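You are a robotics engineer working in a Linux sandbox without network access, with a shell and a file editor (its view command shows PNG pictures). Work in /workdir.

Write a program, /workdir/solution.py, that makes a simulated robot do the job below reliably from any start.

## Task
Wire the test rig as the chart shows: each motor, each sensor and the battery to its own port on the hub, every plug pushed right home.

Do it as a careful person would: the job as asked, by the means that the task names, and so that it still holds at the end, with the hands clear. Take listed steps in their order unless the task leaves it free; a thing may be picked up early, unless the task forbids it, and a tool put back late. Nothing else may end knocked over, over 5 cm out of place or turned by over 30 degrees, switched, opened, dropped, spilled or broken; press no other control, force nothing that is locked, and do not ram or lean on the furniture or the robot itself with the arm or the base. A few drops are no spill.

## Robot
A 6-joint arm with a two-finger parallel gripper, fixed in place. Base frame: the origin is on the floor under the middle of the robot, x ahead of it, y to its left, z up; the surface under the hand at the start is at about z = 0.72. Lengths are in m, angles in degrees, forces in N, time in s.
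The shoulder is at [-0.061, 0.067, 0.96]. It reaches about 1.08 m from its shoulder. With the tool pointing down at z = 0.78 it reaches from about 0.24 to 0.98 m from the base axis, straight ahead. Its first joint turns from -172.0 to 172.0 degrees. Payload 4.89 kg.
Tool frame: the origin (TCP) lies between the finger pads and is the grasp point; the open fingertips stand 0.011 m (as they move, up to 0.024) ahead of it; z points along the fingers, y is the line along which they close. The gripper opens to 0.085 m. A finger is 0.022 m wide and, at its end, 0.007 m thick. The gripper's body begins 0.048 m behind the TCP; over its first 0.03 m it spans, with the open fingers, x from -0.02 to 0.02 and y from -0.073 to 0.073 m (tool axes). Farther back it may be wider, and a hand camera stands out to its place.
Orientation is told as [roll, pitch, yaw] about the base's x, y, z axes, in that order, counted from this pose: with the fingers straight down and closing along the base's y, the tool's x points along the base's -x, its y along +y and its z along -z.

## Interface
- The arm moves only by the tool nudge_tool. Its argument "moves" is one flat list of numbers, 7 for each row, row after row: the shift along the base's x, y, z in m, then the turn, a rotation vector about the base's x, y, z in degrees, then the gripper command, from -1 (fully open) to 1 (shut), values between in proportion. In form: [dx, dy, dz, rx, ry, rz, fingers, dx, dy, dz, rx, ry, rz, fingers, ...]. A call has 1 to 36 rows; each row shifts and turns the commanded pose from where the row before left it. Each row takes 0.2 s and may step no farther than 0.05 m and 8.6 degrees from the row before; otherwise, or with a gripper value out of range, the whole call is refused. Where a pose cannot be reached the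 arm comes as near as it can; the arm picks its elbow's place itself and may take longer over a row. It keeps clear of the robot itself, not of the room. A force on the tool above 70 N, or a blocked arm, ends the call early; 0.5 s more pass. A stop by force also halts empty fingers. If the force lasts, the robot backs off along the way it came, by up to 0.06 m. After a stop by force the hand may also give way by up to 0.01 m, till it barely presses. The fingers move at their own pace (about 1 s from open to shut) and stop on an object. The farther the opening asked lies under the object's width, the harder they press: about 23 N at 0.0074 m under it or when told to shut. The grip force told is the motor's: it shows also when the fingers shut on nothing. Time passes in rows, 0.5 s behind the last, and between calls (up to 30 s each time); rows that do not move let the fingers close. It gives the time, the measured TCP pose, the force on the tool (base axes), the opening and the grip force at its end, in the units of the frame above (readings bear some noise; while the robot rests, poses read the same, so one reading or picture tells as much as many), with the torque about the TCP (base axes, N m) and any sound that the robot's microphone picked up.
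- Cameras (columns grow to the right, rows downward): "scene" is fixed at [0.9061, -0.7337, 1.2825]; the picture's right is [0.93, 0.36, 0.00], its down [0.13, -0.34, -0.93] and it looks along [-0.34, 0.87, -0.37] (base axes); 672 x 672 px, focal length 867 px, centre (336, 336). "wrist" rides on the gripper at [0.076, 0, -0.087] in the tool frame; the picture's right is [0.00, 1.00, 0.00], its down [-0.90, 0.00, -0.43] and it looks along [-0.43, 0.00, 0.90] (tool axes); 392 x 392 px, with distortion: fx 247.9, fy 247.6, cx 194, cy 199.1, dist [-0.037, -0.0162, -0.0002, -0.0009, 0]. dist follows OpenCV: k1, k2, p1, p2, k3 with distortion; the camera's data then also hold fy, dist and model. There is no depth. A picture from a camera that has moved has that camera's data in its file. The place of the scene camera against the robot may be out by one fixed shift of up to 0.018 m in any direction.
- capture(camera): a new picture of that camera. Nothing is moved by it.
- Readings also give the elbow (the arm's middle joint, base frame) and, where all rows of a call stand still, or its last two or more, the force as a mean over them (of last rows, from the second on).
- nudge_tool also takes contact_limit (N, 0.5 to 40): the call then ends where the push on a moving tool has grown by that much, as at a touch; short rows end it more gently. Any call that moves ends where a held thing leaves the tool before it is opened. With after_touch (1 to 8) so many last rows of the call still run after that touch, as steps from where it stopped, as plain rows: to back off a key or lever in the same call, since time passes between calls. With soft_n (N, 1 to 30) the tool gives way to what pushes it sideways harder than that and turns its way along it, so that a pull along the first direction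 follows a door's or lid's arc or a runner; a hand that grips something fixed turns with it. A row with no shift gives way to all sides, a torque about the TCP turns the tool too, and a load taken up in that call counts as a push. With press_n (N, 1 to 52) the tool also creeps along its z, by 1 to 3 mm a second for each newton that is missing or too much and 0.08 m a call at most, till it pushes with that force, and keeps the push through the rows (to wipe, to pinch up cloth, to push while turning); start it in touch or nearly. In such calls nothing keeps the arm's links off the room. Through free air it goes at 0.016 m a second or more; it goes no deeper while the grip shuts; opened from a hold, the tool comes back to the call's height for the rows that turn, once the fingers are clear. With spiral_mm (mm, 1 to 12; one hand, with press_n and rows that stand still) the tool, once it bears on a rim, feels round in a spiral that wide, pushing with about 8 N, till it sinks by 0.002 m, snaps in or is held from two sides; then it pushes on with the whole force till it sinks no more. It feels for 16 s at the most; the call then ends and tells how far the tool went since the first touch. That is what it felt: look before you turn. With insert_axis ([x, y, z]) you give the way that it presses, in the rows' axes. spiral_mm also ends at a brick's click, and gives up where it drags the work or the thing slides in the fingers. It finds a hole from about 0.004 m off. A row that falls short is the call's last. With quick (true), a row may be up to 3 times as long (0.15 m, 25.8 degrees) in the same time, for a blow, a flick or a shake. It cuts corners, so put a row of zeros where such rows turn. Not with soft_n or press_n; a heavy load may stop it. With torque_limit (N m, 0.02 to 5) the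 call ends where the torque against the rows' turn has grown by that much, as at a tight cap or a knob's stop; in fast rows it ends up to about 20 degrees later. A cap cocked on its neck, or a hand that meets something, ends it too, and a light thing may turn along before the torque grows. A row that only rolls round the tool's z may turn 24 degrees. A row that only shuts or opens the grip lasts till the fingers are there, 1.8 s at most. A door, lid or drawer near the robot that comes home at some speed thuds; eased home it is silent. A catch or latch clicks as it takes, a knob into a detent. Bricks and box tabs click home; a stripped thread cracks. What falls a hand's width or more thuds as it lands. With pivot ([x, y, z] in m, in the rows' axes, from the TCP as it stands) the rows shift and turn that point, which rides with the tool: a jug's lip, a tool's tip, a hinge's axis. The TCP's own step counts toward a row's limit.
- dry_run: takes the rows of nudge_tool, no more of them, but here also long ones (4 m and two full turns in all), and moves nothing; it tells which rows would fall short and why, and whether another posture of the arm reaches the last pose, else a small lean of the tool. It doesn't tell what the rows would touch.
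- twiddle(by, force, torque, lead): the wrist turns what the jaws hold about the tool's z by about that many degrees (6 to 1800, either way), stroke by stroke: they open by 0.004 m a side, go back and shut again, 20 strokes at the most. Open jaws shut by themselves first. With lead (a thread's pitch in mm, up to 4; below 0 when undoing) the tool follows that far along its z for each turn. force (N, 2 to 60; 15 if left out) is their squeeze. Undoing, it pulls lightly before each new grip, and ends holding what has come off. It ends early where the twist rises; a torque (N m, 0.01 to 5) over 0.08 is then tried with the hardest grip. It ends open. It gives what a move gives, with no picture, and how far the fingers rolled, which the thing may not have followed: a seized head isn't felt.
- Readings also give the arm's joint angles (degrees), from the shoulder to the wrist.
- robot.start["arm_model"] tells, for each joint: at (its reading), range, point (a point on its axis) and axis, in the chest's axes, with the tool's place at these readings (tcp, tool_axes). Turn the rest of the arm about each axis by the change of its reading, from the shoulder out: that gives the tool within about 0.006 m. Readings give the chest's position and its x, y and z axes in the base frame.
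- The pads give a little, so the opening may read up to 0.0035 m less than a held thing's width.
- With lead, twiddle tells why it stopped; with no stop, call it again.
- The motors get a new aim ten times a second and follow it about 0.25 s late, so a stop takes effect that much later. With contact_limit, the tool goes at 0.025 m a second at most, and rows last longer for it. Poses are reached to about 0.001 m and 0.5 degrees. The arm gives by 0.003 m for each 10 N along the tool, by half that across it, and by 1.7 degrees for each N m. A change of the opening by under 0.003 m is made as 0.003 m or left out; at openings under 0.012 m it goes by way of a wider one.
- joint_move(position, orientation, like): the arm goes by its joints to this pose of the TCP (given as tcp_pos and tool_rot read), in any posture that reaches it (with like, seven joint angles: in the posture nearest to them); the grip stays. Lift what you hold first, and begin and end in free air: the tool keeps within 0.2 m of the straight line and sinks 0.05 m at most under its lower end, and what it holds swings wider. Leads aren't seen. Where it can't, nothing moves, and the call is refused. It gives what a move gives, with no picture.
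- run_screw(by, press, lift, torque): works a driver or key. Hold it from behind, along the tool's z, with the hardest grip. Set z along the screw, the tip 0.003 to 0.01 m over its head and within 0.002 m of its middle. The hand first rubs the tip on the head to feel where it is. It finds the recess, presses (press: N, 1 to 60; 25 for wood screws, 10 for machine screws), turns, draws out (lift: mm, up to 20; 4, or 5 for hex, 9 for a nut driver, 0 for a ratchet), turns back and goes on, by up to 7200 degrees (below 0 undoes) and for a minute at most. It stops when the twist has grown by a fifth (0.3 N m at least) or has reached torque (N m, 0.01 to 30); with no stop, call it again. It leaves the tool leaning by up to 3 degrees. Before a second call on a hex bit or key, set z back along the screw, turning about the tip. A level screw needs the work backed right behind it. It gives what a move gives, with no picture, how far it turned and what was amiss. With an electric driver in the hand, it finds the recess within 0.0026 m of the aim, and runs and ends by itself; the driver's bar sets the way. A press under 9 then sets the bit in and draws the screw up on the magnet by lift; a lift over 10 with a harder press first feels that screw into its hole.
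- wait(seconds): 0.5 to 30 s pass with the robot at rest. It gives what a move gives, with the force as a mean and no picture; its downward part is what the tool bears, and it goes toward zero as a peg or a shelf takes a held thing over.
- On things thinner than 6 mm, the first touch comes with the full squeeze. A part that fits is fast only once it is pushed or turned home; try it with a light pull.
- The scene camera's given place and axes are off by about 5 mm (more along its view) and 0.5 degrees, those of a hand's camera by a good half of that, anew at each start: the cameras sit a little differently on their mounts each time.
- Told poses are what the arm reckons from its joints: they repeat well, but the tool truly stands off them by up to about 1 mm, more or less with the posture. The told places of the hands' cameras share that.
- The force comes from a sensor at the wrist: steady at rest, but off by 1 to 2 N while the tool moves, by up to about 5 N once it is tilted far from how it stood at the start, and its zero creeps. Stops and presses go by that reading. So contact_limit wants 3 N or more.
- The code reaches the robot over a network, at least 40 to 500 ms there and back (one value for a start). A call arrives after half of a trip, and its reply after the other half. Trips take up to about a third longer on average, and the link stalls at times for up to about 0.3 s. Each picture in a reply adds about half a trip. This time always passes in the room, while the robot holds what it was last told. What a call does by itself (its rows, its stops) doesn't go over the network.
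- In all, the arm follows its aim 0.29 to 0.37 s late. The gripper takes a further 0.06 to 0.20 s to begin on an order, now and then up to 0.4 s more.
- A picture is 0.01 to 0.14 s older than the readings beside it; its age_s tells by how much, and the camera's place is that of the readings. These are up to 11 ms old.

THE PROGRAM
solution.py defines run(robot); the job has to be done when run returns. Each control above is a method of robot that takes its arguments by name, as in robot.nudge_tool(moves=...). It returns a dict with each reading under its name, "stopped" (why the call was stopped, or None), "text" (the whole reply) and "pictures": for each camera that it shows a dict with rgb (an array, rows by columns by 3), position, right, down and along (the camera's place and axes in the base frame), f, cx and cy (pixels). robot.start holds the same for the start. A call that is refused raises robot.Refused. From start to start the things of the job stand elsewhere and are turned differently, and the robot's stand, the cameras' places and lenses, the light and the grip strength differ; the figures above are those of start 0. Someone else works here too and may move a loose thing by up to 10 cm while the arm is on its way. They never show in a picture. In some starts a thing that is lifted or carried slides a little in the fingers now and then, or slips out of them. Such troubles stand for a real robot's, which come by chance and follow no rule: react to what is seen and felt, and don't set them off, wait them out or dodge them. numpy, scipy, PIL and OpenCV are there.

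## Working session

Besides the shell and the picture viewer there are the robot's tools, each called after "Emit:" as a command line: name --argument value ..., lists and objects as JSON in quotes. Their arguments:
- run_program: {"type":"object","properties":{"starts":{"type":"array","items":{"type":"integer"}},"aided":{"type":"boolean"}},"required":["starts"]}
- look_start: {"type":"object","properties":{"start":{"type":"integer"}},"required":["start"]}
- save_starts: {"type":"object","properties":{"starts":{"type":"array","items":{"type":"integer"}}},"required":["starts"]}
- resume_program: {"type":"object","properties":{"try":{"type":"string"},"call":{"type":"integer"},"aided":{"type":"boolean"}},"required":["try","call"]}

Start 0 reads:
t: 0.0
tcp_pos: [0.1736, 0.4827, 1.0084]
tool_rot: [0.0, 0.1, 0.1]
contact_force: [0.0, 0.0, 0.0]
moment: [0.0, 0.0, 0.0]
gripper_width: 0.0851
grasp_force: 0.0
joint angles: [61.0, 1.3, 0.0, 108.8, 110.0, 89.9, 60.9]
elbow: [0.0579, 0.012, 1.3849]
chest position: [-0.0001, -0.0, 0.9599]
chest axes: [[1.0, 0.0, 0.0], [0.0, 1.0, 0.0], [0.0, 0.0, 1.0]]
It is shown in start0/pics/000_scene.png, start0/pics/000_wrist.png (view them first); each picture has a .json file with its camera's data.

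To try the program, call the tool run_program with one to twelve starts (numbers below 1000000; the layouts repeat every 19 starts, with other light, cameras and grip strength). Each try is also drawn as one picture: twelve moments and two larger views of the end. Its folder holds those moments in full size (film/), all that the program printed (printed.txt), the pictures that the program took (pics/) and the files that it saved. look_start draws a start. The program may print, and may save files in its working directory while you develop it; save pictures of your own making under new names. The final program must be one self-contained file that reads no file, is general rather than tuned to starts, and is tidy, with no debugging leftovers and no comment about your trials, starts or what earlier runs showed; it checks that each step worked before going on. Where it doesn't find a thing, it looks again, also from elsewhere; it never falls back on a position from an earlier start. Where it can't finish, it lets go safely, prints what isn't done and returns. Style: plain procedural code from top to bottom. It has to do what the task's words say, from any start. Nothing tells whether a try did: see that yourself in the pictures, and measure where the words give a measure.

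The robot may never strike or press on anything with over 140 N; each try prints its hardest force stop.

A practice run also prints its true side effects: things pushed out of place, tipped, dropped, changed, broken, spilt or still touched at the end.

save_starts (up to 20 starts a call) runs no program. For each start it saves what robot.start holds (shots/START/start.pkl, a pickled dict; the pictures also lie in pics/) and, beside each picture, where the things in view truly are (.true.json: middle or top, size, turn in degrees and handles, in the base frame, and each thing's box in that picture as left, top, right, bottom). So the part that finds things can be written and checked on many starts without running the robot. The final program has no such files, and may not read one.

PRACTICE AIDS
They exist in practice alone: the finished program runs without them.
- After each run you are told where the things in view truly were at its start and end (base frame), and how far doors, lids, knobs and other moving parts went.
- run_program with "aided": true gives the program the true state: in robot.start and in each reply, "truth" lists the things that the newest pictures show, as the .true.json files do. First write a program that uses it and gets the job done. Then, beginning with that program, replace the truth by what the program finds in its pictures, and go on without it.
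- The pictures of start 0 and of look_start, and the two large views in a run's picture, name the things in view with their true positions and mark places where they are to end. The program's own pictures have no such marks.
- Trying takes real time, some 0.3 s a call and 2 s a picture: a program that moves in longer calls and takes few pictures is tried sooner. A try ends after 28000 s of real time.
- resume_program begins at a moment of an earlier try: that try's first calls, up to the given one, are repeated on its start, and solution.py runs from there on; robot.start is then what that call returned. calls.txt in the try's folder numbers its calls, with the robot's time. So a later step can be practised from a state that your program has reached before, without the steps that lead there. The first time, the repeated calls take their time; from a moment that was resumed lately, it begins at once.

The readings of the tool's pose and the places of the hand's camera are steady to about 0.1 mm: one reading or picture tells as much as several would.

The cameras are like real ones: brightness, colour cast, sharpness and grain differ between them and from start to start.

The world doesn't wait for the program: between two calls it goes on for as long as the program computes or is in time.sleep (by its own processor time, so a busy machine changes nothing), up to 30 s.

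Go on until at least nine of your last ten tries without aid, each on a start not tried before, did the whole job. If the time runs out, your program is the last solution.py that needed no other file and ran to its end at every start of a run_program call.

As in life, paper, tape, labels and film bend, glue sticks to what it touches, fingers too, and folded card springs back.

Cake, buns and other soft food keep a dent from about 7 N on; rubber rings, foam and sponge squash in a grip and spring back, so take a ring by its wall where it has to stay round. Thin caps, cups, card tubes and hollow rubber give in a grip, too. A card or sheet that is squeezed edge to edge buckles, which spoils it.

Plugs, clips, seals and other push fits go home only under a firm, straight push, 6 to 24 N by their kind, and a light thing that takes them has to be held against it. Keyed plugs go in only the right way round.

```bash
cd /workdir; ls -laR . | head -50; cat start0/pics/*.json; nproc; python3 -c "import cv2,scipy,numpy;print(cv2.__version__,scipy.__version__,numpy.__version__)"
```

```text
.:
total 16
drwxr-xr-x  4 agent agent 4096 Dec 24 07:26 .
drwxr-xr-x 22 root  root  4096 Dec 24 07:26 ..
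drwxr-xr-x  2 agent agent 4096 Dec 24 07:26 pics
drwxr-xr-x  3 agent agent 4096 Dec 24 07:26 start0

./pics:
total 8
drwxr-xr-x 2 agent agent 4096 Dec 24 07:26 .
drwxr-xr-x 4 agent agent 4096 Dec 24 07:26 ..

./start0:
total 12
drwxr-xr-x 3 agent agent 4096 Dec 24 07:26 .
drwxr-xr-x 4 agent agent 4096 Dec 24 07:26 ..
drwxr-xr-x 2 agent agent 4096 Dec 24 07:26 pics

./start0/pics:
total 884
drwxr-xr-x 2 agent agent   4096 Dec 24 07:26 .
drwxr-xr-x 3 agent agent   4096 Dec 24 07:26 ..
-rw-r--r-- 1 agent agent    197 Jan  1  1970 000_scene.json
-rw-r--r-- 1 agent agent 649489 Jan  1  1970 000_scene.png
-rw-r--r-- 1 agent agent    275 Jan  1  1970 000_wrist.json
-rw-r--r-- 1 agent agent 233796 Jan  1  1970 000_wrist.png
{"position": [0.9061, -0.7337, 1.2825], "right": [0.932, 0.3624, 0.0], "down": [0.1336, -0.3436, -0.9296], "along": [-0.3369, 0.8664, -0.3686], "f": 867.1, "cx": 336.0, "cy": 336.0, "age_s": 0.081}{"position": [0.0978, 0.4827, 1.096], "right": [-0.0023, 1.0, -0.0006], "down": [0.9032, 0.0023, 0.4292], "along": [0.4292, 0.0005, -0.9032], "f": 247.9, "cx": 194.0, "cy": 199.1, "fy": 247.6, "dist": [-0.037, -0.0162, -0.0002, -0.0009, 0], "model": "radial", "age_s": 0.039}2
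4.12.0 1.16.1 2.3.5
```

View /workdir/start0/pics/000_scene.png

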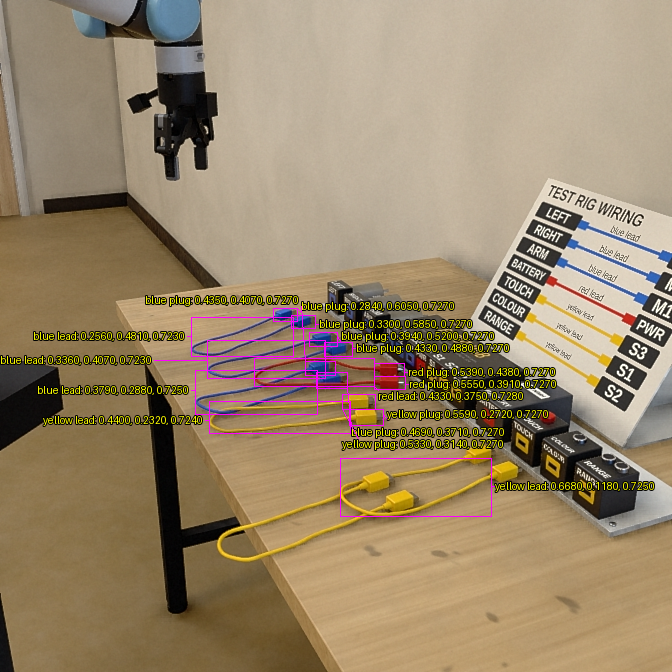

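View /workdir/start0/pics/000_wrist.png

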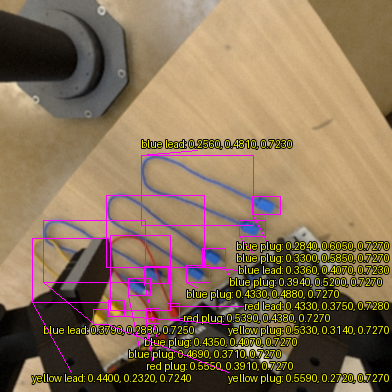

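Emit:
save_starts --starts '[0,1,2,3,4,5,6,7,8,9,10,11,12,13,14,15,16,17,18]'

```text
shots/0: start.pkl, pics/000_scene.true.json, pics/000_wrist.true.json
shots/1: start.pkl, pics/000_scene.true.json, pics/000_wrist.true.json
shots/2: start.pkl, pics/000_scene.true.json, pics/000_wrist.true.json
shots/3: start.pkl, pics/000_scene.true.json, pics/000_wrist.true.json
shots/4: start.pkl, pics/000_scene.true.json, pics/000_wrist.true.json
shots/5: start.pkl, pics/000_scene.true.json, pics/000_wrist.true.json
shots/6: start.pkl, pics/000_scene.true.json, pics/000_wrist.true.json
shots/7: start.pkl, pics/000_scene.true.json, pics/000_wrist.true.json
shots/8: start.pkl, pics/000_scene.true.json, pics/000_wrist.true.json
shots/9: start.pkl, pics/000_scene.true.json, pics/000_wrist.true.json
shots/10: start.pkl, pics/000_scene.true.json, pics/000_wrist.true.json
shots/11: start.pkl, pics/000_scene.true.json, pics/000_wrist.true.json
shots/12: start.pkl, pics/000_scene.true.json, pics/000_wrist.true.json
shots/13: start.pkl, pics/000_scene.true.json, pics/000_wrist.true.json
shots/14: start.pkl, pics/000_scene.true.json, pics/000_wrist.true.json
shots/15: start.pkl, pics/000_scene.true.json, pics/000_wrist.true.json
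shots/16: start.pkl, pics/000_scene.true.json, pics/000_wrist.true.json
shots/17: start.pkl, pics/000_scene.true.json, pics/000_wrist.true.json
shots/18: start.pkl, pics/000_scene.true.json, pics/000_wrist.true.json
```

```bash
cd /workdir; ls -R shots/0; cat shots/0/pics/000_scene.true.json; echo; python3 -c "
import pickle
d=pickle.load(open('shots/0/start.pkl','rb'))
for k,v in d.items():
    if k!='pictures': print(k,':',v)
for k,v in d['pictures'].items(): print(k,{a:(b if a!='rgb' else b.shape) for a,b in v.items()})
"; pip list 2>/dev/null; fc-list | head -30; free -g
```

```text
shots/0:
pics
start.pkl

shots/0/pics:
000_scene.json
000_scene.png
000_scene.true.json
000_wrist.json
000_wrist.png
000_wrist.true.json
{"time_s": 0.0, "things": [{"name": "blue lead", "centre": [0.256, 0.481, 0.723], "corners": [[0.248, 0.403, 0.722], [0.32, 0.564, 0.727], [0.275, 0.584, 0.727], [0.203, 0.414, 0.722]], "top_z": 0.727, "box": [191, 317, 293, 356]}, {"name": "blue plug", "centre": [0.284, 0.605, 0.727], "size": [0.018, 0.015, 0.05], "yaw": -24.0, "tilt": 90, "foot_top_z": [0.72, 0.735], "box": [273, 308, 297, 321]}, {"name": "blue plug", "centre": [0.33, 0.585, 0.727], "size": [0.018, 0.015, 0.05], "yaw": -24.0, "tilt": 90, "foot_top_z": [0.72, 0.735], "box": [291, 315, 315, 328]}, {"name": "blue lead", "centre": [0.336, 0.407, 0.723], "corners": [[0.309, 0.333, 0.722], [0.419, 0.47, 0.727], [0.38, 0.502, 0.727], [0.268, 0.355, 0.722]], "top_z": 0.727, "box": [207, 340, 325, 378]}, {"name": "blue plug", "centre": [0.394, 0.52, 0.727], "size": [0.018, 0.015, 0.05], "yaw": -39.0, "tilt": 90, "foot_top_z": [0.72, 0.735], "box": [309, 332, 337, 346]}, {"name": "blue plug", "centre": [0.433, 0.488, 0.727], "size": [0.018, 0.015, 0.05], "yaw": -39.0, "tilt": 90, "foot_top_z":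 [0.72, 0.735], "box": [324, 342, 352, 356]}, {"name": "blue lead", "centre": [0.379, 0.288, 0.725], "corners": [[0.359, 0.211, 0.728], [0.454, 0.353, 0.728], [0.422, 0.388, 0.728], [0.316, 0.232, 0.729]], "top_z": 0.73, "box": [195, 370, 317, 414]}, {"name": "blue plug", "centre": [0.435, 0.407, 0.727], "size": [0.018, 0.015, 0.05], "yaw": -36.0, "tilt": 90, "foot_top_z": [0.72, 0.735], "box": [305, 361, 335, 375]}, {"name": "blue plug", "centre": [0.469, 0.371, 0.727], "size": [0.018, 0.015, 0.05], "yaw": -39.0, "tilt": 90, "foot_top_z": [0.72, 0.735], "box": [316, 372, 347, 388]}, {"name": "red lead", "centre": [0.433, 0.375, 0.728], "corners": [[0.535, 0.385, 0.727], [0.519, 0.432, 0.727], [0.354, 0.379, 0.723], [0.374, 0.323, 0.726]], "top_z": 0.737, "box": [254, 358, 374, 386]}, {"name": "red plug", "centre": [0.539, 0.438, 0.727], "size": [0.018, 0.015, 0.046], "yaw": -72.0, "tilt": 90, "foot_top_z": [0.72, 0.735], "box": [374, 363, 404, 376]}, {"name": "red plug", "centre": [0.555, 0.391, 0.727], "size": [0.018, 0.015, 0.046], "yaw": -71.0, "tilt": 90, "foot_top_z": [0.72, 0.735], "box": [374, 376, 405, 389]}, {"name": "yellow lead", "centre": [0.44, 0.232, 0.724], "corners": [[0.541, 0.262, 0.728], [0.515, 0.304, 0.727], [0.358, 0.212, 0.724], [0.384, 0.175, 0.722]], "top_z": 0.728, "box": [209, 401, 350, 433]}, {"name": "yellow plug", "centre": [0.533, 0.314, 0.727], "size": [0.018, 0.015, 0.046], "yaw": -60.0, "tilt": 90, "foot_top_z": [0.72, 0.735], "box": [342, 394, 375, 409]}, {"name": "yellow plug", "centre": [0.559, 0.272, 0.727], "size": [0.018, 0.015, 0.046], "yaw": -61.0, "tilt": 90, "foot_top_z": [0.72, 0.735], "box": [349, 409, 383, 425]}, {"name": "yellow lead", "centre": [0.668, 0.118, 0.725], "corners": [[0.641, 0.047, 0.729], [0.754, 0.177, 0.727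], [0.715, 0.209, 0.727], [0.596, 0.087, 0.728]], "top_z": 0.731, "box": [340, 458, 491, 516]}]}
stopped : None
text : t: 0.0
tcp_pos: [0.1736, 0.4827, 1.0084]
tool_rot: [0.0, 0.1, 0.1]
contact_force: [0.0, 0.0, 0.0]
moment: [0.0, 0.0, 0.0]
gripper_width: 0.0851
grasp_force: 0.0
joint angles: [61.0, 1.3, 0.0, 108.8, 110.0, 89.9, 60.9]
elbow: [0.0579, 0.012, 1.3849]
chest position: [-0.0001, -0.0, 0.9599]
chest axes: [[1.0, 0.0, 0.0], [0.0, 1.0, 0.0], [0.0, 0.0, 1.0]]
t : 0.0
tcp_pos : [0.1736, 0.4827, 1.0084]
tool_rot : [0.0, 0.1, 0.1]
contact_force : [0.0, 0.0, 0.0]
moment : [0.0, 0.0, 0.0]
gripper_width : 0.0851
grasp_force : 0.0
joint angles : [61.0, 1.3, 0.0, 108.8, 110.0, 89.9, 60.9]
elbow : [0.0579, 0.012, 1.3849]
chest position : [-0.0001, -0.0, 0.9599]
chest axes : [[1.0, 0.0, 0.0], [0.0, 1.0, 0.0], [0.0, 0.0, 1.0]]
arm_model : {'at': [61.02, 1.25, 0.0, 108.78, 109.97, 89.95, 60.89], 'range': [[-170.0, 170.0], [-95.0, 112.0], [0.0, 0.0], [2.0, 164.0], [-66.0, 273.0], [-170.0, 170.0], [-175.0, 175.0]], 'point': [[0.06, 0.0, 0.0], [-0.0607, 0.0669, 0.0], [-0.0607, 0.0669, 0.0], [0.0584, 0.0115, 0.4249], [0.2368, 0.3337, 0.2906], [0.1257, 0.3952, 0.2906], [0.174, 0.4826, 0.1905]], 'axis': [[0.0, 0.0, 1.0], [-0.8748, 0.4845, 0.0], [0.0, 0.0, 0.0], [-0.8748, 0.4845, 0.0], [0.8748, -0.4845, 0.0], [-0.4845, -0.8748, 0.0011], [-0.0013, -0.0006, -1.0]], 'slides': [False, False, False, False, False, False, False], 'tcp': [0.1738, 0.4826, 0.0484], 'tool_axes': [[-1.0, -0.0022, 0.0013], [-0.0022, 1.0, -0.0006], [-0.0013, -0.0006, -1.0]]}
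scene {'position': array([ 0.9061, -0.7337,  1.2825]), 'right': array([0.932 , 0.3624, 0.    ]), 'down': array([ 0.1336, -0.3436, -0.9296]), 'along': array([-0.3369,  0.8664, -0.3686]), 'f': 867.1, 'cx': 336.0, 'cy': 336.0, 'age_s': 0.081, 'rgb': (672, 672, 3)}
wrist {'position': array([0.0978, 0.4827, 1.096 ]), 'right': array([-2.3e-03,  1.0e+00, -6.0e-04]), 'down': array([0.9032, 0.0023, 0.4292]), 'along': array([ 4.292e-01,  5.000e-04, -9.032e-01]), 'f': 247.9, 'cx': 194.0, 'cy': 199.1, 'fy': 247.6, 'dist': array([-0.037 , -0.0162, -0.0002, -0.0009,  0.    ]), 'model': 'radial', 'age_s': 0.039, 'rgb': (392, 392, 3)}
               total        used        free      shared  buff/cache   available
Mem:               3           0           3           0           0           3
Swap:              0           0           0bash: fc-list: command not found
```

```bash
cd /workdir; mkdir -p v; python3 -c "
import cv2,numpy as np
ims=[cv2.imread(f'shots/{i}/pics/000_scene.png') for i in range(19)]
print([im.shape for im in ims])
for k in range(0,19,6):
    s=[cv2.resize(x,(672,672)) for x in ims[k:k+6]]
    while len(s)<6: s.append(s[0]*0)
    cv2.imwrite(f'v/sc{k}.png',np.vstack([np.hstack(s[:3]),np.hstack(s[3:])]))
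cv2.imwrite('v/a.png',cv2.resize(ims[0][160:580,180:672],None,fx=3,fy=3,interpolation=cv2.INTER_CUBIC))
"
```

```text
[(672, 672, 3), (672, 672, 3), (672, 672, 3), (672, 672, 3), (672, 672, 3), (672, 672, 3), (672, 672, 3), (672, 672, 3), (672, 672, 3), (672, 672, 3), (672, 672, 3), (672, 672, 3), (672, 672, 3), (672, 672, 3), (672, 672, 3), (672, 672, 3), (672, 672, 3), (672, 672, 3), (672, 672, 3)]
```

View /workdir/v/a.png

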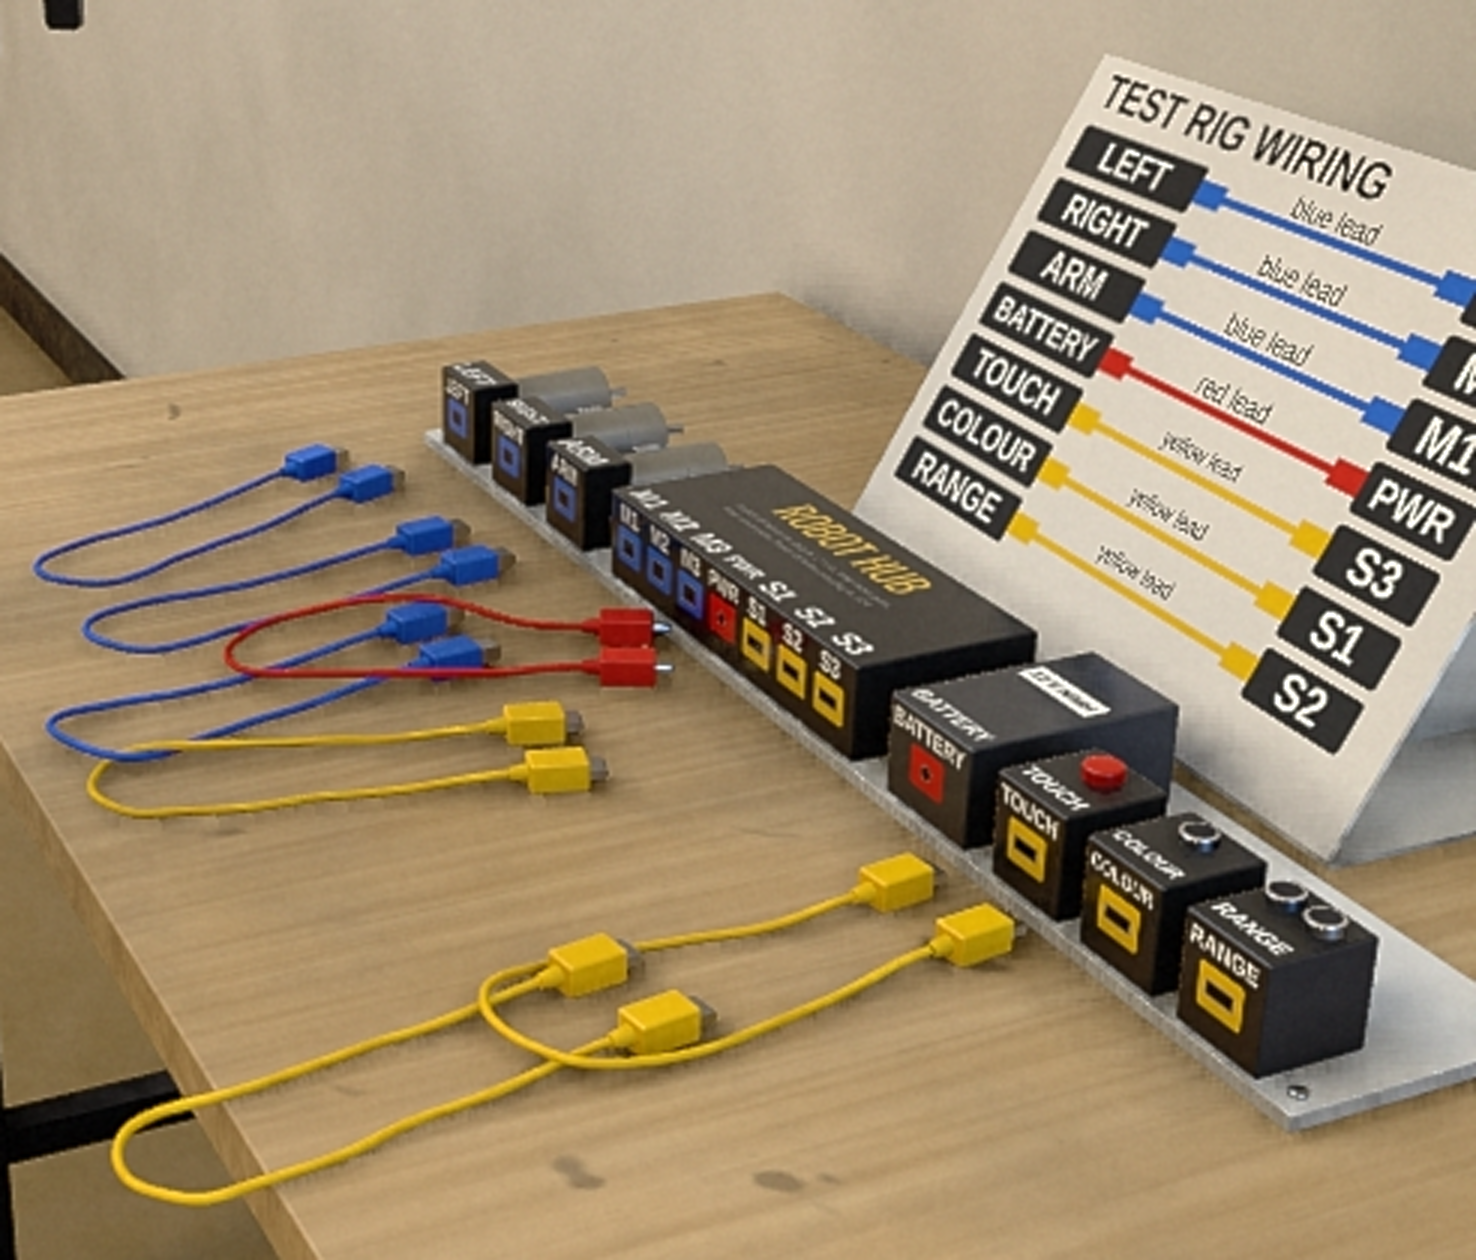

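View /workdir/v/sc0.png

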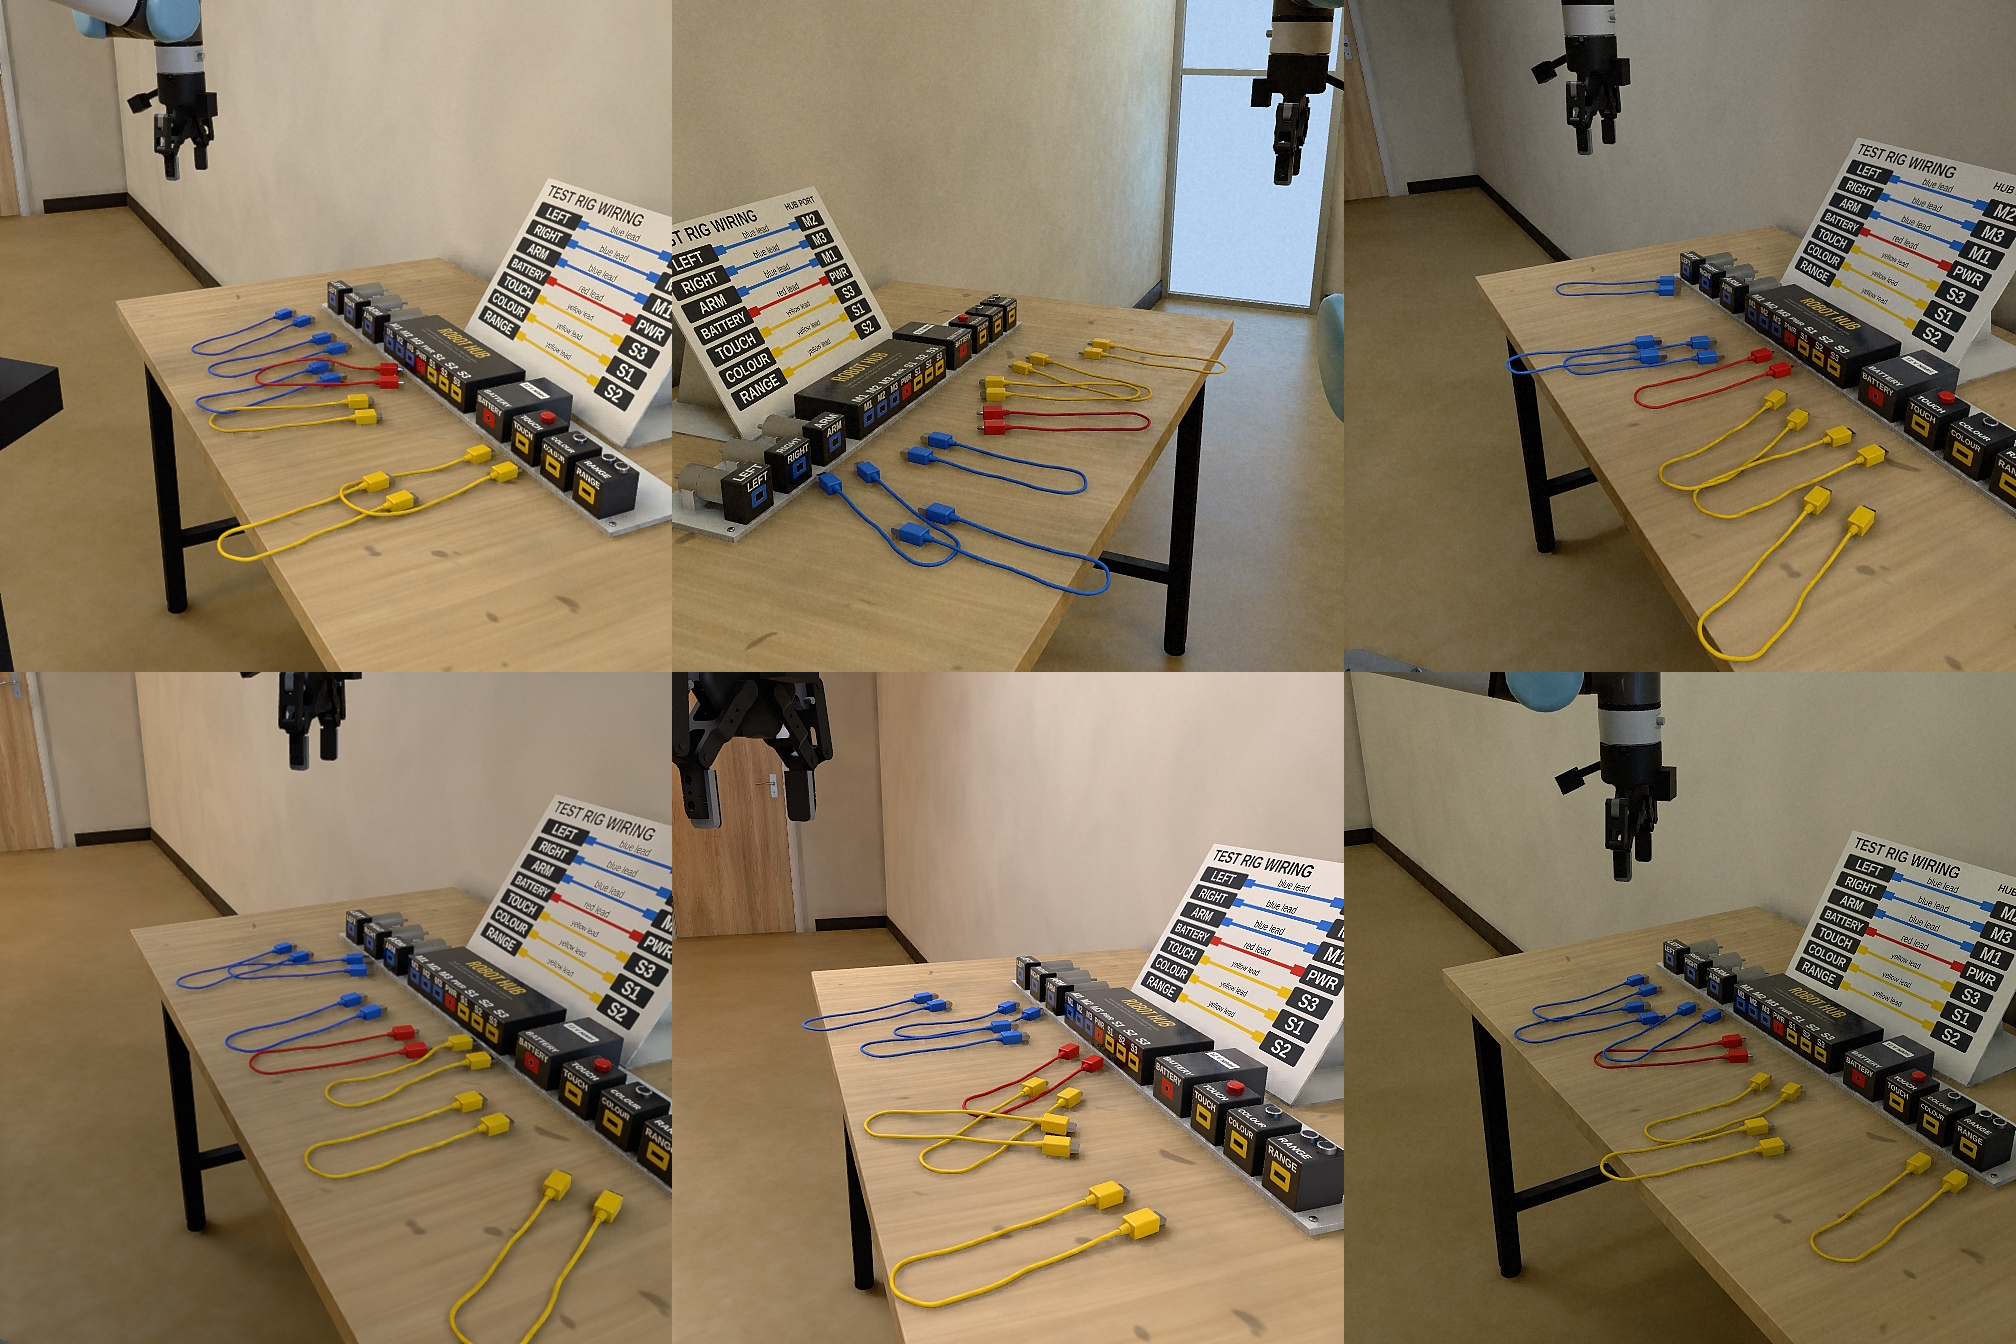

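View /workdir/v/sc6.png

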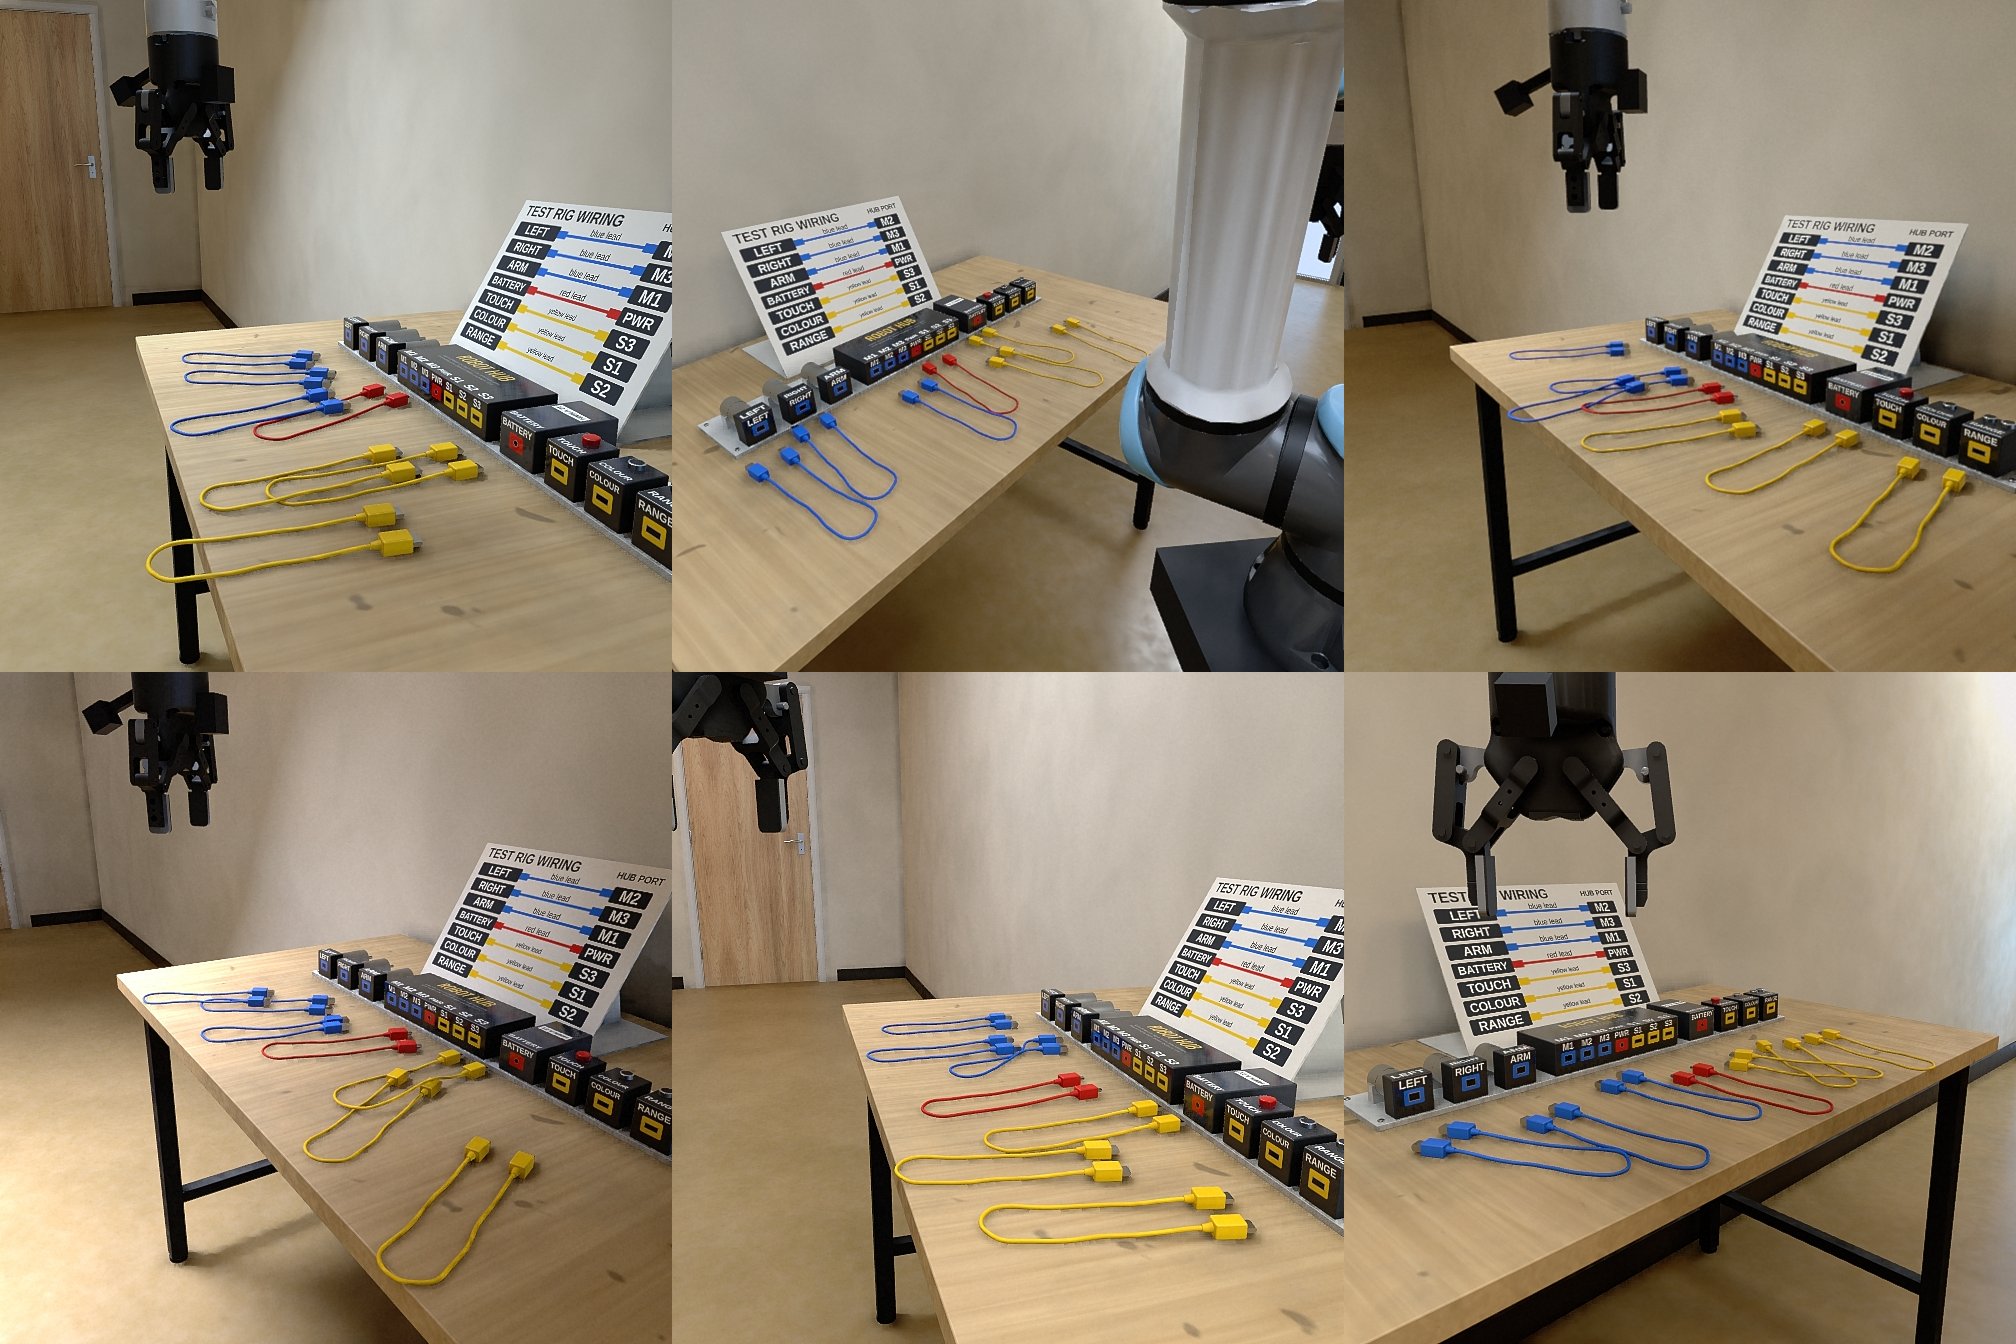

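View /workdir/v/sc12.png

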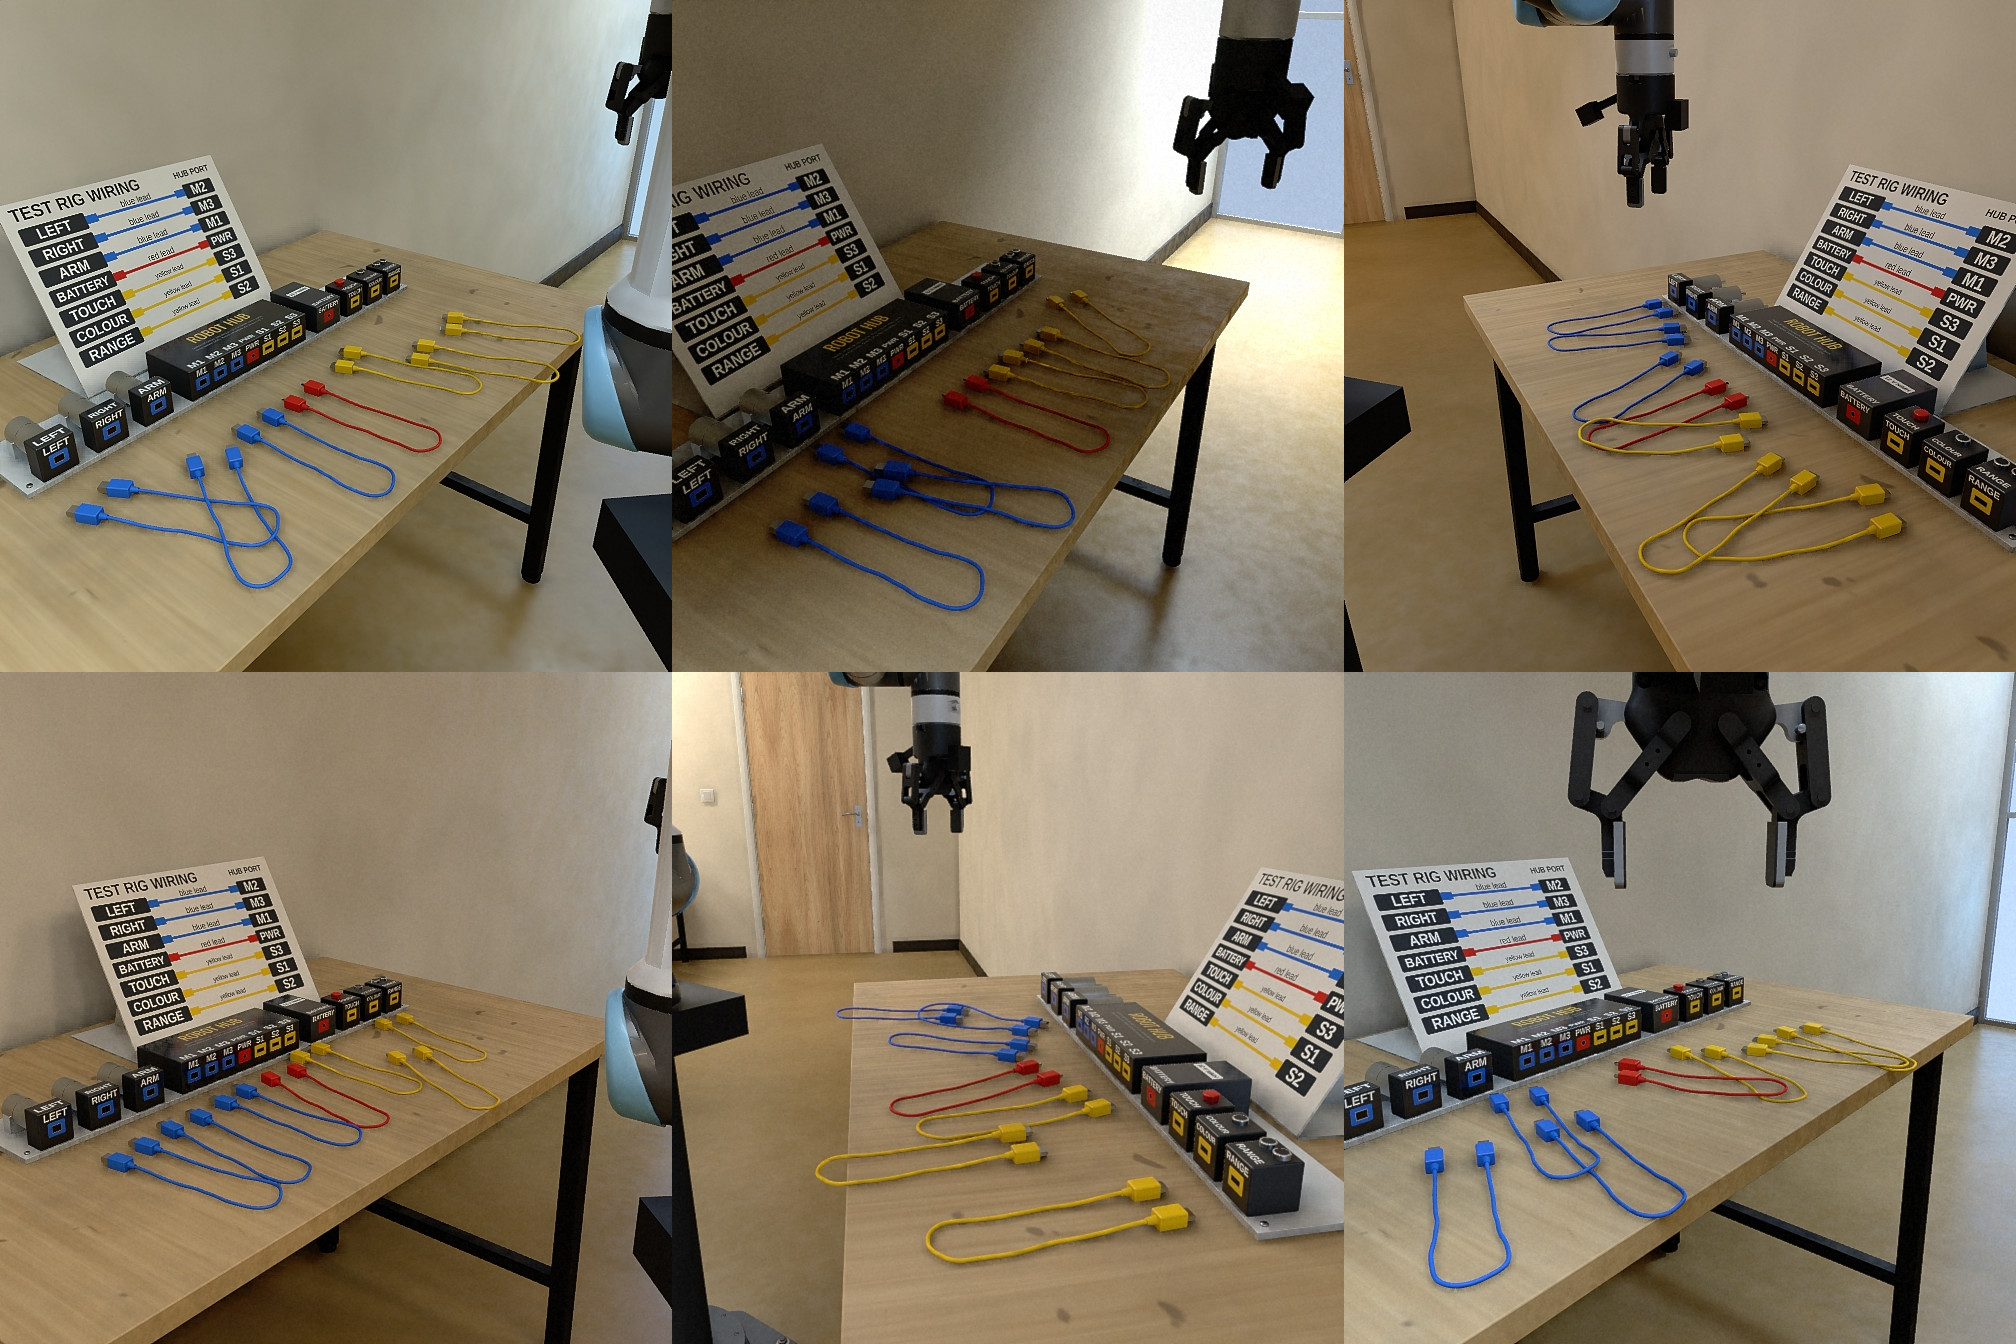

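```bash
cd /workdir; python3 -c "
import pickle,json,numpy as np
np.set_printoptions(precision=3,suppress=True,linewidth=200)
for i in range(19):
    d=pickle.load(open(f'shots/{i}/start.pkl','rb'))
    s=d['pictures']['scene'];w=d['pictures']['wrist']
    t=json.load(open(f'shots/{i}/pics/000_scene.true.json'))['things']
    names={}
    for x in t: names[x['name']]=names.get(x['name'],0)+1
    pl=[x for x in t if 'plug' in x['name']]
    c=np.array([x['centre'] for x in pl])
    print(i,d['tcp_pos'],d['tool_rot'],d['joint angles'],'chest',d['chest position'],'cam',s['position'],round(s['f']),'w',w['position']-d['tcp_pos'],w['f'],w['dist'][:2])
    print('    ',c.mean(0),[round(x['yaw']) for x in pl],[k for k in names if 'lead' not in k and 'plug' not in k], set(tuple(x['size']) for x in pl))
"
```

```text
0 [0.1736, 0.4827, 1.0084] [0.0, 0.1, 0.1] [61.0, 1.3, 0.0, 108.8, 110.0, 89.9, 60.9] chest [-0.0001, -0.0, 0.9599] cam [ 0.906 -0.734  1.282] 867 w [-0.076  0.     0.088] 247.9 [-0.037 -0.016]
     [0.453 0.439 0.727] [-24, -24, -39, -39, -36, -39, -72, -71, -60, -61] [] {(0.018, 0.015, 0.046), (0.018, 0.015, 0.05)}
1 [0.3529, -0.4111, 1.0532] [0.1, 0.0, 0.0] [-69.9, 0.7, 0.0, 102.5, 103.2, 90.0, -69.9] chest [0.0, 0.0002, 0.96] cam [0.212 0.877 1.239] 923 w [-0.076  0.     0.087] 247.9 [-0.037 -0.016]
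     [ 0.71  -0.084  0.727] [-97, -97, -121, -121, -93, -93, -64, -64, -68, -72] [] {(0.018, 0.015, 0.046), (0.018, 0.015, 0.05)}
2 [0.3764, 0.5192, 1.0135] [0.0, 0.0, 0.0] [45.9, 16.1, 0.0, 90.7, 106.7, 90.0, 45.9] chest [-0.0, 0.0, 0.9601] cam [ 0.818 -0.433  1.194] 649 w [-0.077 -0.     0.087] 247.9 [-0.037 -0.016]
     [0.584 0.436 0.727] [-73, -73, -62, -62, -62, -62, -46, -46, -22, -20] [] {(0.018, 0.015, 0.046), (0.018, 0.015, 0.05)}
3 [0.4979, 0.4028, 1.0856] [0.1, 0.1, 0.0] [29.5, 12.3, 0.0, 84.7, 96.9, 89.9, 29.5] chest [0.0001, 0.0001, 0.96] cam [ 0.866 -0.45   1.199] 736 w [-0.076 -0.     0.087] 247.9 [-0.037 -0.016]
     [0.544 0.504 0.727] [-31, -31, -63, -64, -35, -35, -55, -55, -51, -51] [] {(0.018, 0.015, 0.046), (0.018, 0.015, 0.05)}
4 [0.5705, -0.0057, 1.0672] [0.0, 0.0, 0.0] [-15.9, 1.1, 0.0, 100.1, 101.1, 90.0, -15.9] chest [0.0002, -0.0002, 0.96] cam [ 0.974 -0.405  1.094] 725 w [-0.077  0.     0.087] 247.9 [-0.037 -0.016]
     [0.534 0.489 0.727] [-31, -31, -12, -12, -45, -45, -11, -13, -10, -9] [] {(0.018, 0.015, 0.046), (0.018, 0.015, 0.05)}
5 [0.5293, 0.3483, 1.048] [0.1, 0.1, 0.0] [23.3, 11.7, 0.0, 90.9, 102.6, 89.9, 23.3] chest [-0.0001, -0.0, 0.96] cam [ 0.869 -0.724  1.371] 905 w [-0.076 -0.     0.087] 247.9 [-0.037 -0.016]
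     [0.566 0.542 0.727] [-38, -40, -57, -54, -30, -29, -61, -69, -22, -22] [] {(0.018, 0.015, 0.046), (0.018, 0.015, 0.05)}
6 [0.4667, 0.3195, 1.0306] [0.0, 0.1, 0.1] [23.1, 3.2, 0.0, 103.3, 106.5, 89.9, 23.1] chest [0.0001, -0.0, 0.96] cam [ 0.949 -0.337  1.058] 691 w [-0.077  0.     0.087] 247.9 [-0.037 -0.016]
     [0.562 0.518 0.727] [-75, -75, -73, -73, -39, -38, -28, -27, -45, -45] [] {(0.018, 0.015, 0.046), (0.018, 0.015, 0.05)}
7 [0.4439, -0.1454, 1.026] [0.0, -0.1, 0.0] [-39.8, -12.1, 0.0, 118.0, 106.0, 90.0, -39.8] chest [-0.0, 0.0001, 0.96] cam [-0.242  0.326  1.268] 543 w [-0.076  0.     0.087] 247.9 [-0.037 -0.016]
     [0.612 0.441 0.727] [-41, -47, -52, -52, -42, -42, -53, -53, -31, -31] [] {(0.018, 0.015, 0.046), (0.018, 0.015, 0.05)}
8 [0.5248, 0.1967, 1.0312] [0.0, 0.0, 0.0] [7.5, 1.5, 0.0, 105.1, 106.5, 90.0, 7.5] chest [0.0002, 0.0, 0.96] cam [ 0.738 -0.396  1.039] 605 w [-0.076 -0.     0.087] 247.9 [-0.037 -0.016]
     [0.528 0.541 0.727] [-71, -71, -38, -30, -67, -68, -61, -61, -62, -62] [] {(0.018, 0.015, 0.046), (0.018, 0.015, 0.05)}
9 [0.4528, 0.2204, 1.0671] [0.0, 0.0, 0.0] [12.0, -7.5, 0.0, 108.1, 100.7, 90.0, 12.0] chest [-0.0, 0.0001, 0.96] cam [ 0.785 -0.415  1.119] 641 w [-0.076  0.     0.087] 247.9 [-0.037 -0.016]
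     [0.561 0.506 0.727] [-78, -78, -80, -80, -59, -60, -65, -68, -21, -21] [] {(0.018, 0.015, 0.046), (0.018, 0.015, 0.05)}
10 [0.5586, -0.0142, 1.0666] [0.0, -0.1, 0.1] [-17.2, -0.6, 0.0, 101.9, 101.3, 90.0, -17.3] chest [-0.0001, -0.0, 0.96] cam [ 0.961 -0.363  1.051] 702 w [-0.077 -0.     0.087] 247.9 [-0.037 -0.016]
     [0.54  0.576 0.727] [-50, -50, -48, -48, -58, -58, -41, -41, -43, -43] [] {(0.018, 0.015, 0.046), (0.018, 0.015, 0.05)}
11 [0.0893, 0.5512, 1.0106] [0.0, 0.0, 0.0] [72.9, 8.7, 0.0, 100.2, 108.9, 90.0, 73.0] chest [0.0, -0.0002, 0.96] cam [-0.349  0.473  1.045] 679 w [-0.077 -0.     0.087] 247.9 [-0.037 -0.016]
     [0.524 0.542 0.727] [-15, -15, -32, -32, -32, -32, -36, -36, -20, -19] [] {(0.018, 0.015, 0.046), (0.018, 0.015, 0.05)}
12 [0.5548, -0.0808, 1.0788] [0.0, 0.0, 0.0] [-24.8, -0.5, 0.0, 100.0, 99.5, 90.0, -24.8] chest [-0.0002, 0.0, 0.96] cam [-0.341  0.454  1.267] 690 w [-0.076 -0.     0.087] 247.9 [-0.037 -0.016]
     [0.446 0.482 0.727] [-19, -14, -74, -77, -43, -43, -38, -38, -22, -22] [] {(0.018, 0.015, 0.046), (0.018, 0.015, 0.05)}
13 [0.4511, 0.2089, 1.0343] [0.0, -0.1, 0.0] [10.5, -7.5, 0.0, 113.0, 105.6, 90.0, 10.6] chest [-0.0, -0.0, 0.96] cam [-0.231  0.653  1.252] 691 w [-0.076  0.     0.087] 247.9 [-0.037 -0.016]
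     [0.487 0.591 0.727] [-41, -41, -27, -26, -44, -43, -46, -46, -38, -38] [] {(0.018, 0.015, 0.046), (0.018, 0.015, 0.05)}
14 [0.3872, 0.3991, 0.9998] [0.0, 0.0, 0.0] [35.6, 4.4, 0.0, 106.8, 111.2, 90.0, 35.6] chest [-0.0001, 0.0001, 0.96] cam [ 0.708 -0.437  1.188] 671 w [-0.076 -0.     0.087] 247.9 [-0.037 -0.016]
     [0.436 0.453 0.727] [-46, -46, -64, -64, -22, -22, -38, -39, -64, -58] [] {(0.018, 0.015, 0.046), (0.018, 0.015, 0.05)}
15 [0.5543, -0.0826, 1.0808] [0.0, 0.0, 0.1] [-25.0, -0.6, 0.0, 99.7, 99.2, 90.0, -25.1] chest [0.0, 0.0001, 0.9598] cam [-0.614  0.513  1.261] 923 w [-0.076 -0.     0.087] 247.9 [-0.037 -0.016]
     [0.604 0.533 0.727] [-34, -34, -46, -46, -37, -43, -56, -54, -45, -45] [] {(0.018, 0.015, 0.046), (0.018, 0.015, 0.05)}
16 [0.3495, 0.3837, 1.0474] [0.0, 0.0, 0.1] [36.8, -2.5, 0.0, 106.6, 104.1, 90.0, 36.7] chest [-0.0002, -0.0001, 0.96] cam [ 1.084 -0.52   1.084] 708 w [-0.076 -0.     0.087] 247.9 [-0.037 -0.016]
     [0.542 0.325 0.727] [-65, -65, -82, -82, -77, -77, -24, -24, -28, -28] [] {(0.018, 0.015, 0.046), (0.018, 0.015, 0.05)}
17 [0.0549, 0.5055, 1.0402] [0.0, 0.0, 0.0] [75.2, 1.2, 0.0, 104.0, 105.2, 90.0, 75.2] chest [0.0, 0.0001, 0.96] cam [-0.372  0.57   1.075] 743 w [-0.076 -0.     0.087] 247.9 [-0.037 -0.016]
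     [0.489 0.587 0.727] [-78, -78, -63, -63, -68, -68, -28, -28, -52, -47] [] {(0.018, 0.015, 0.046), (0.018, 0.015, 0.05)}
18 [0.5823, -0.1157, 1.0083] [0.0, 0.0, 0.0] [-27.0, 6.6, 0.0, 103.1, 109.7, 90.0, -27.0] chest [0.0001, -0.0001, 0.9599] cam [ 0.969 -0.393  1.17 ] 722 w [-0.077  0.     0.087] 247.9 [-0.037 -0.016]
     [0.493 0.478 0.727] [-47, -57, -66, -70, -37, -37, -48, -48, -30, -30] [] {(0.018, 0.015, 0.046), (0.018, 0.015, 0.05)}
```

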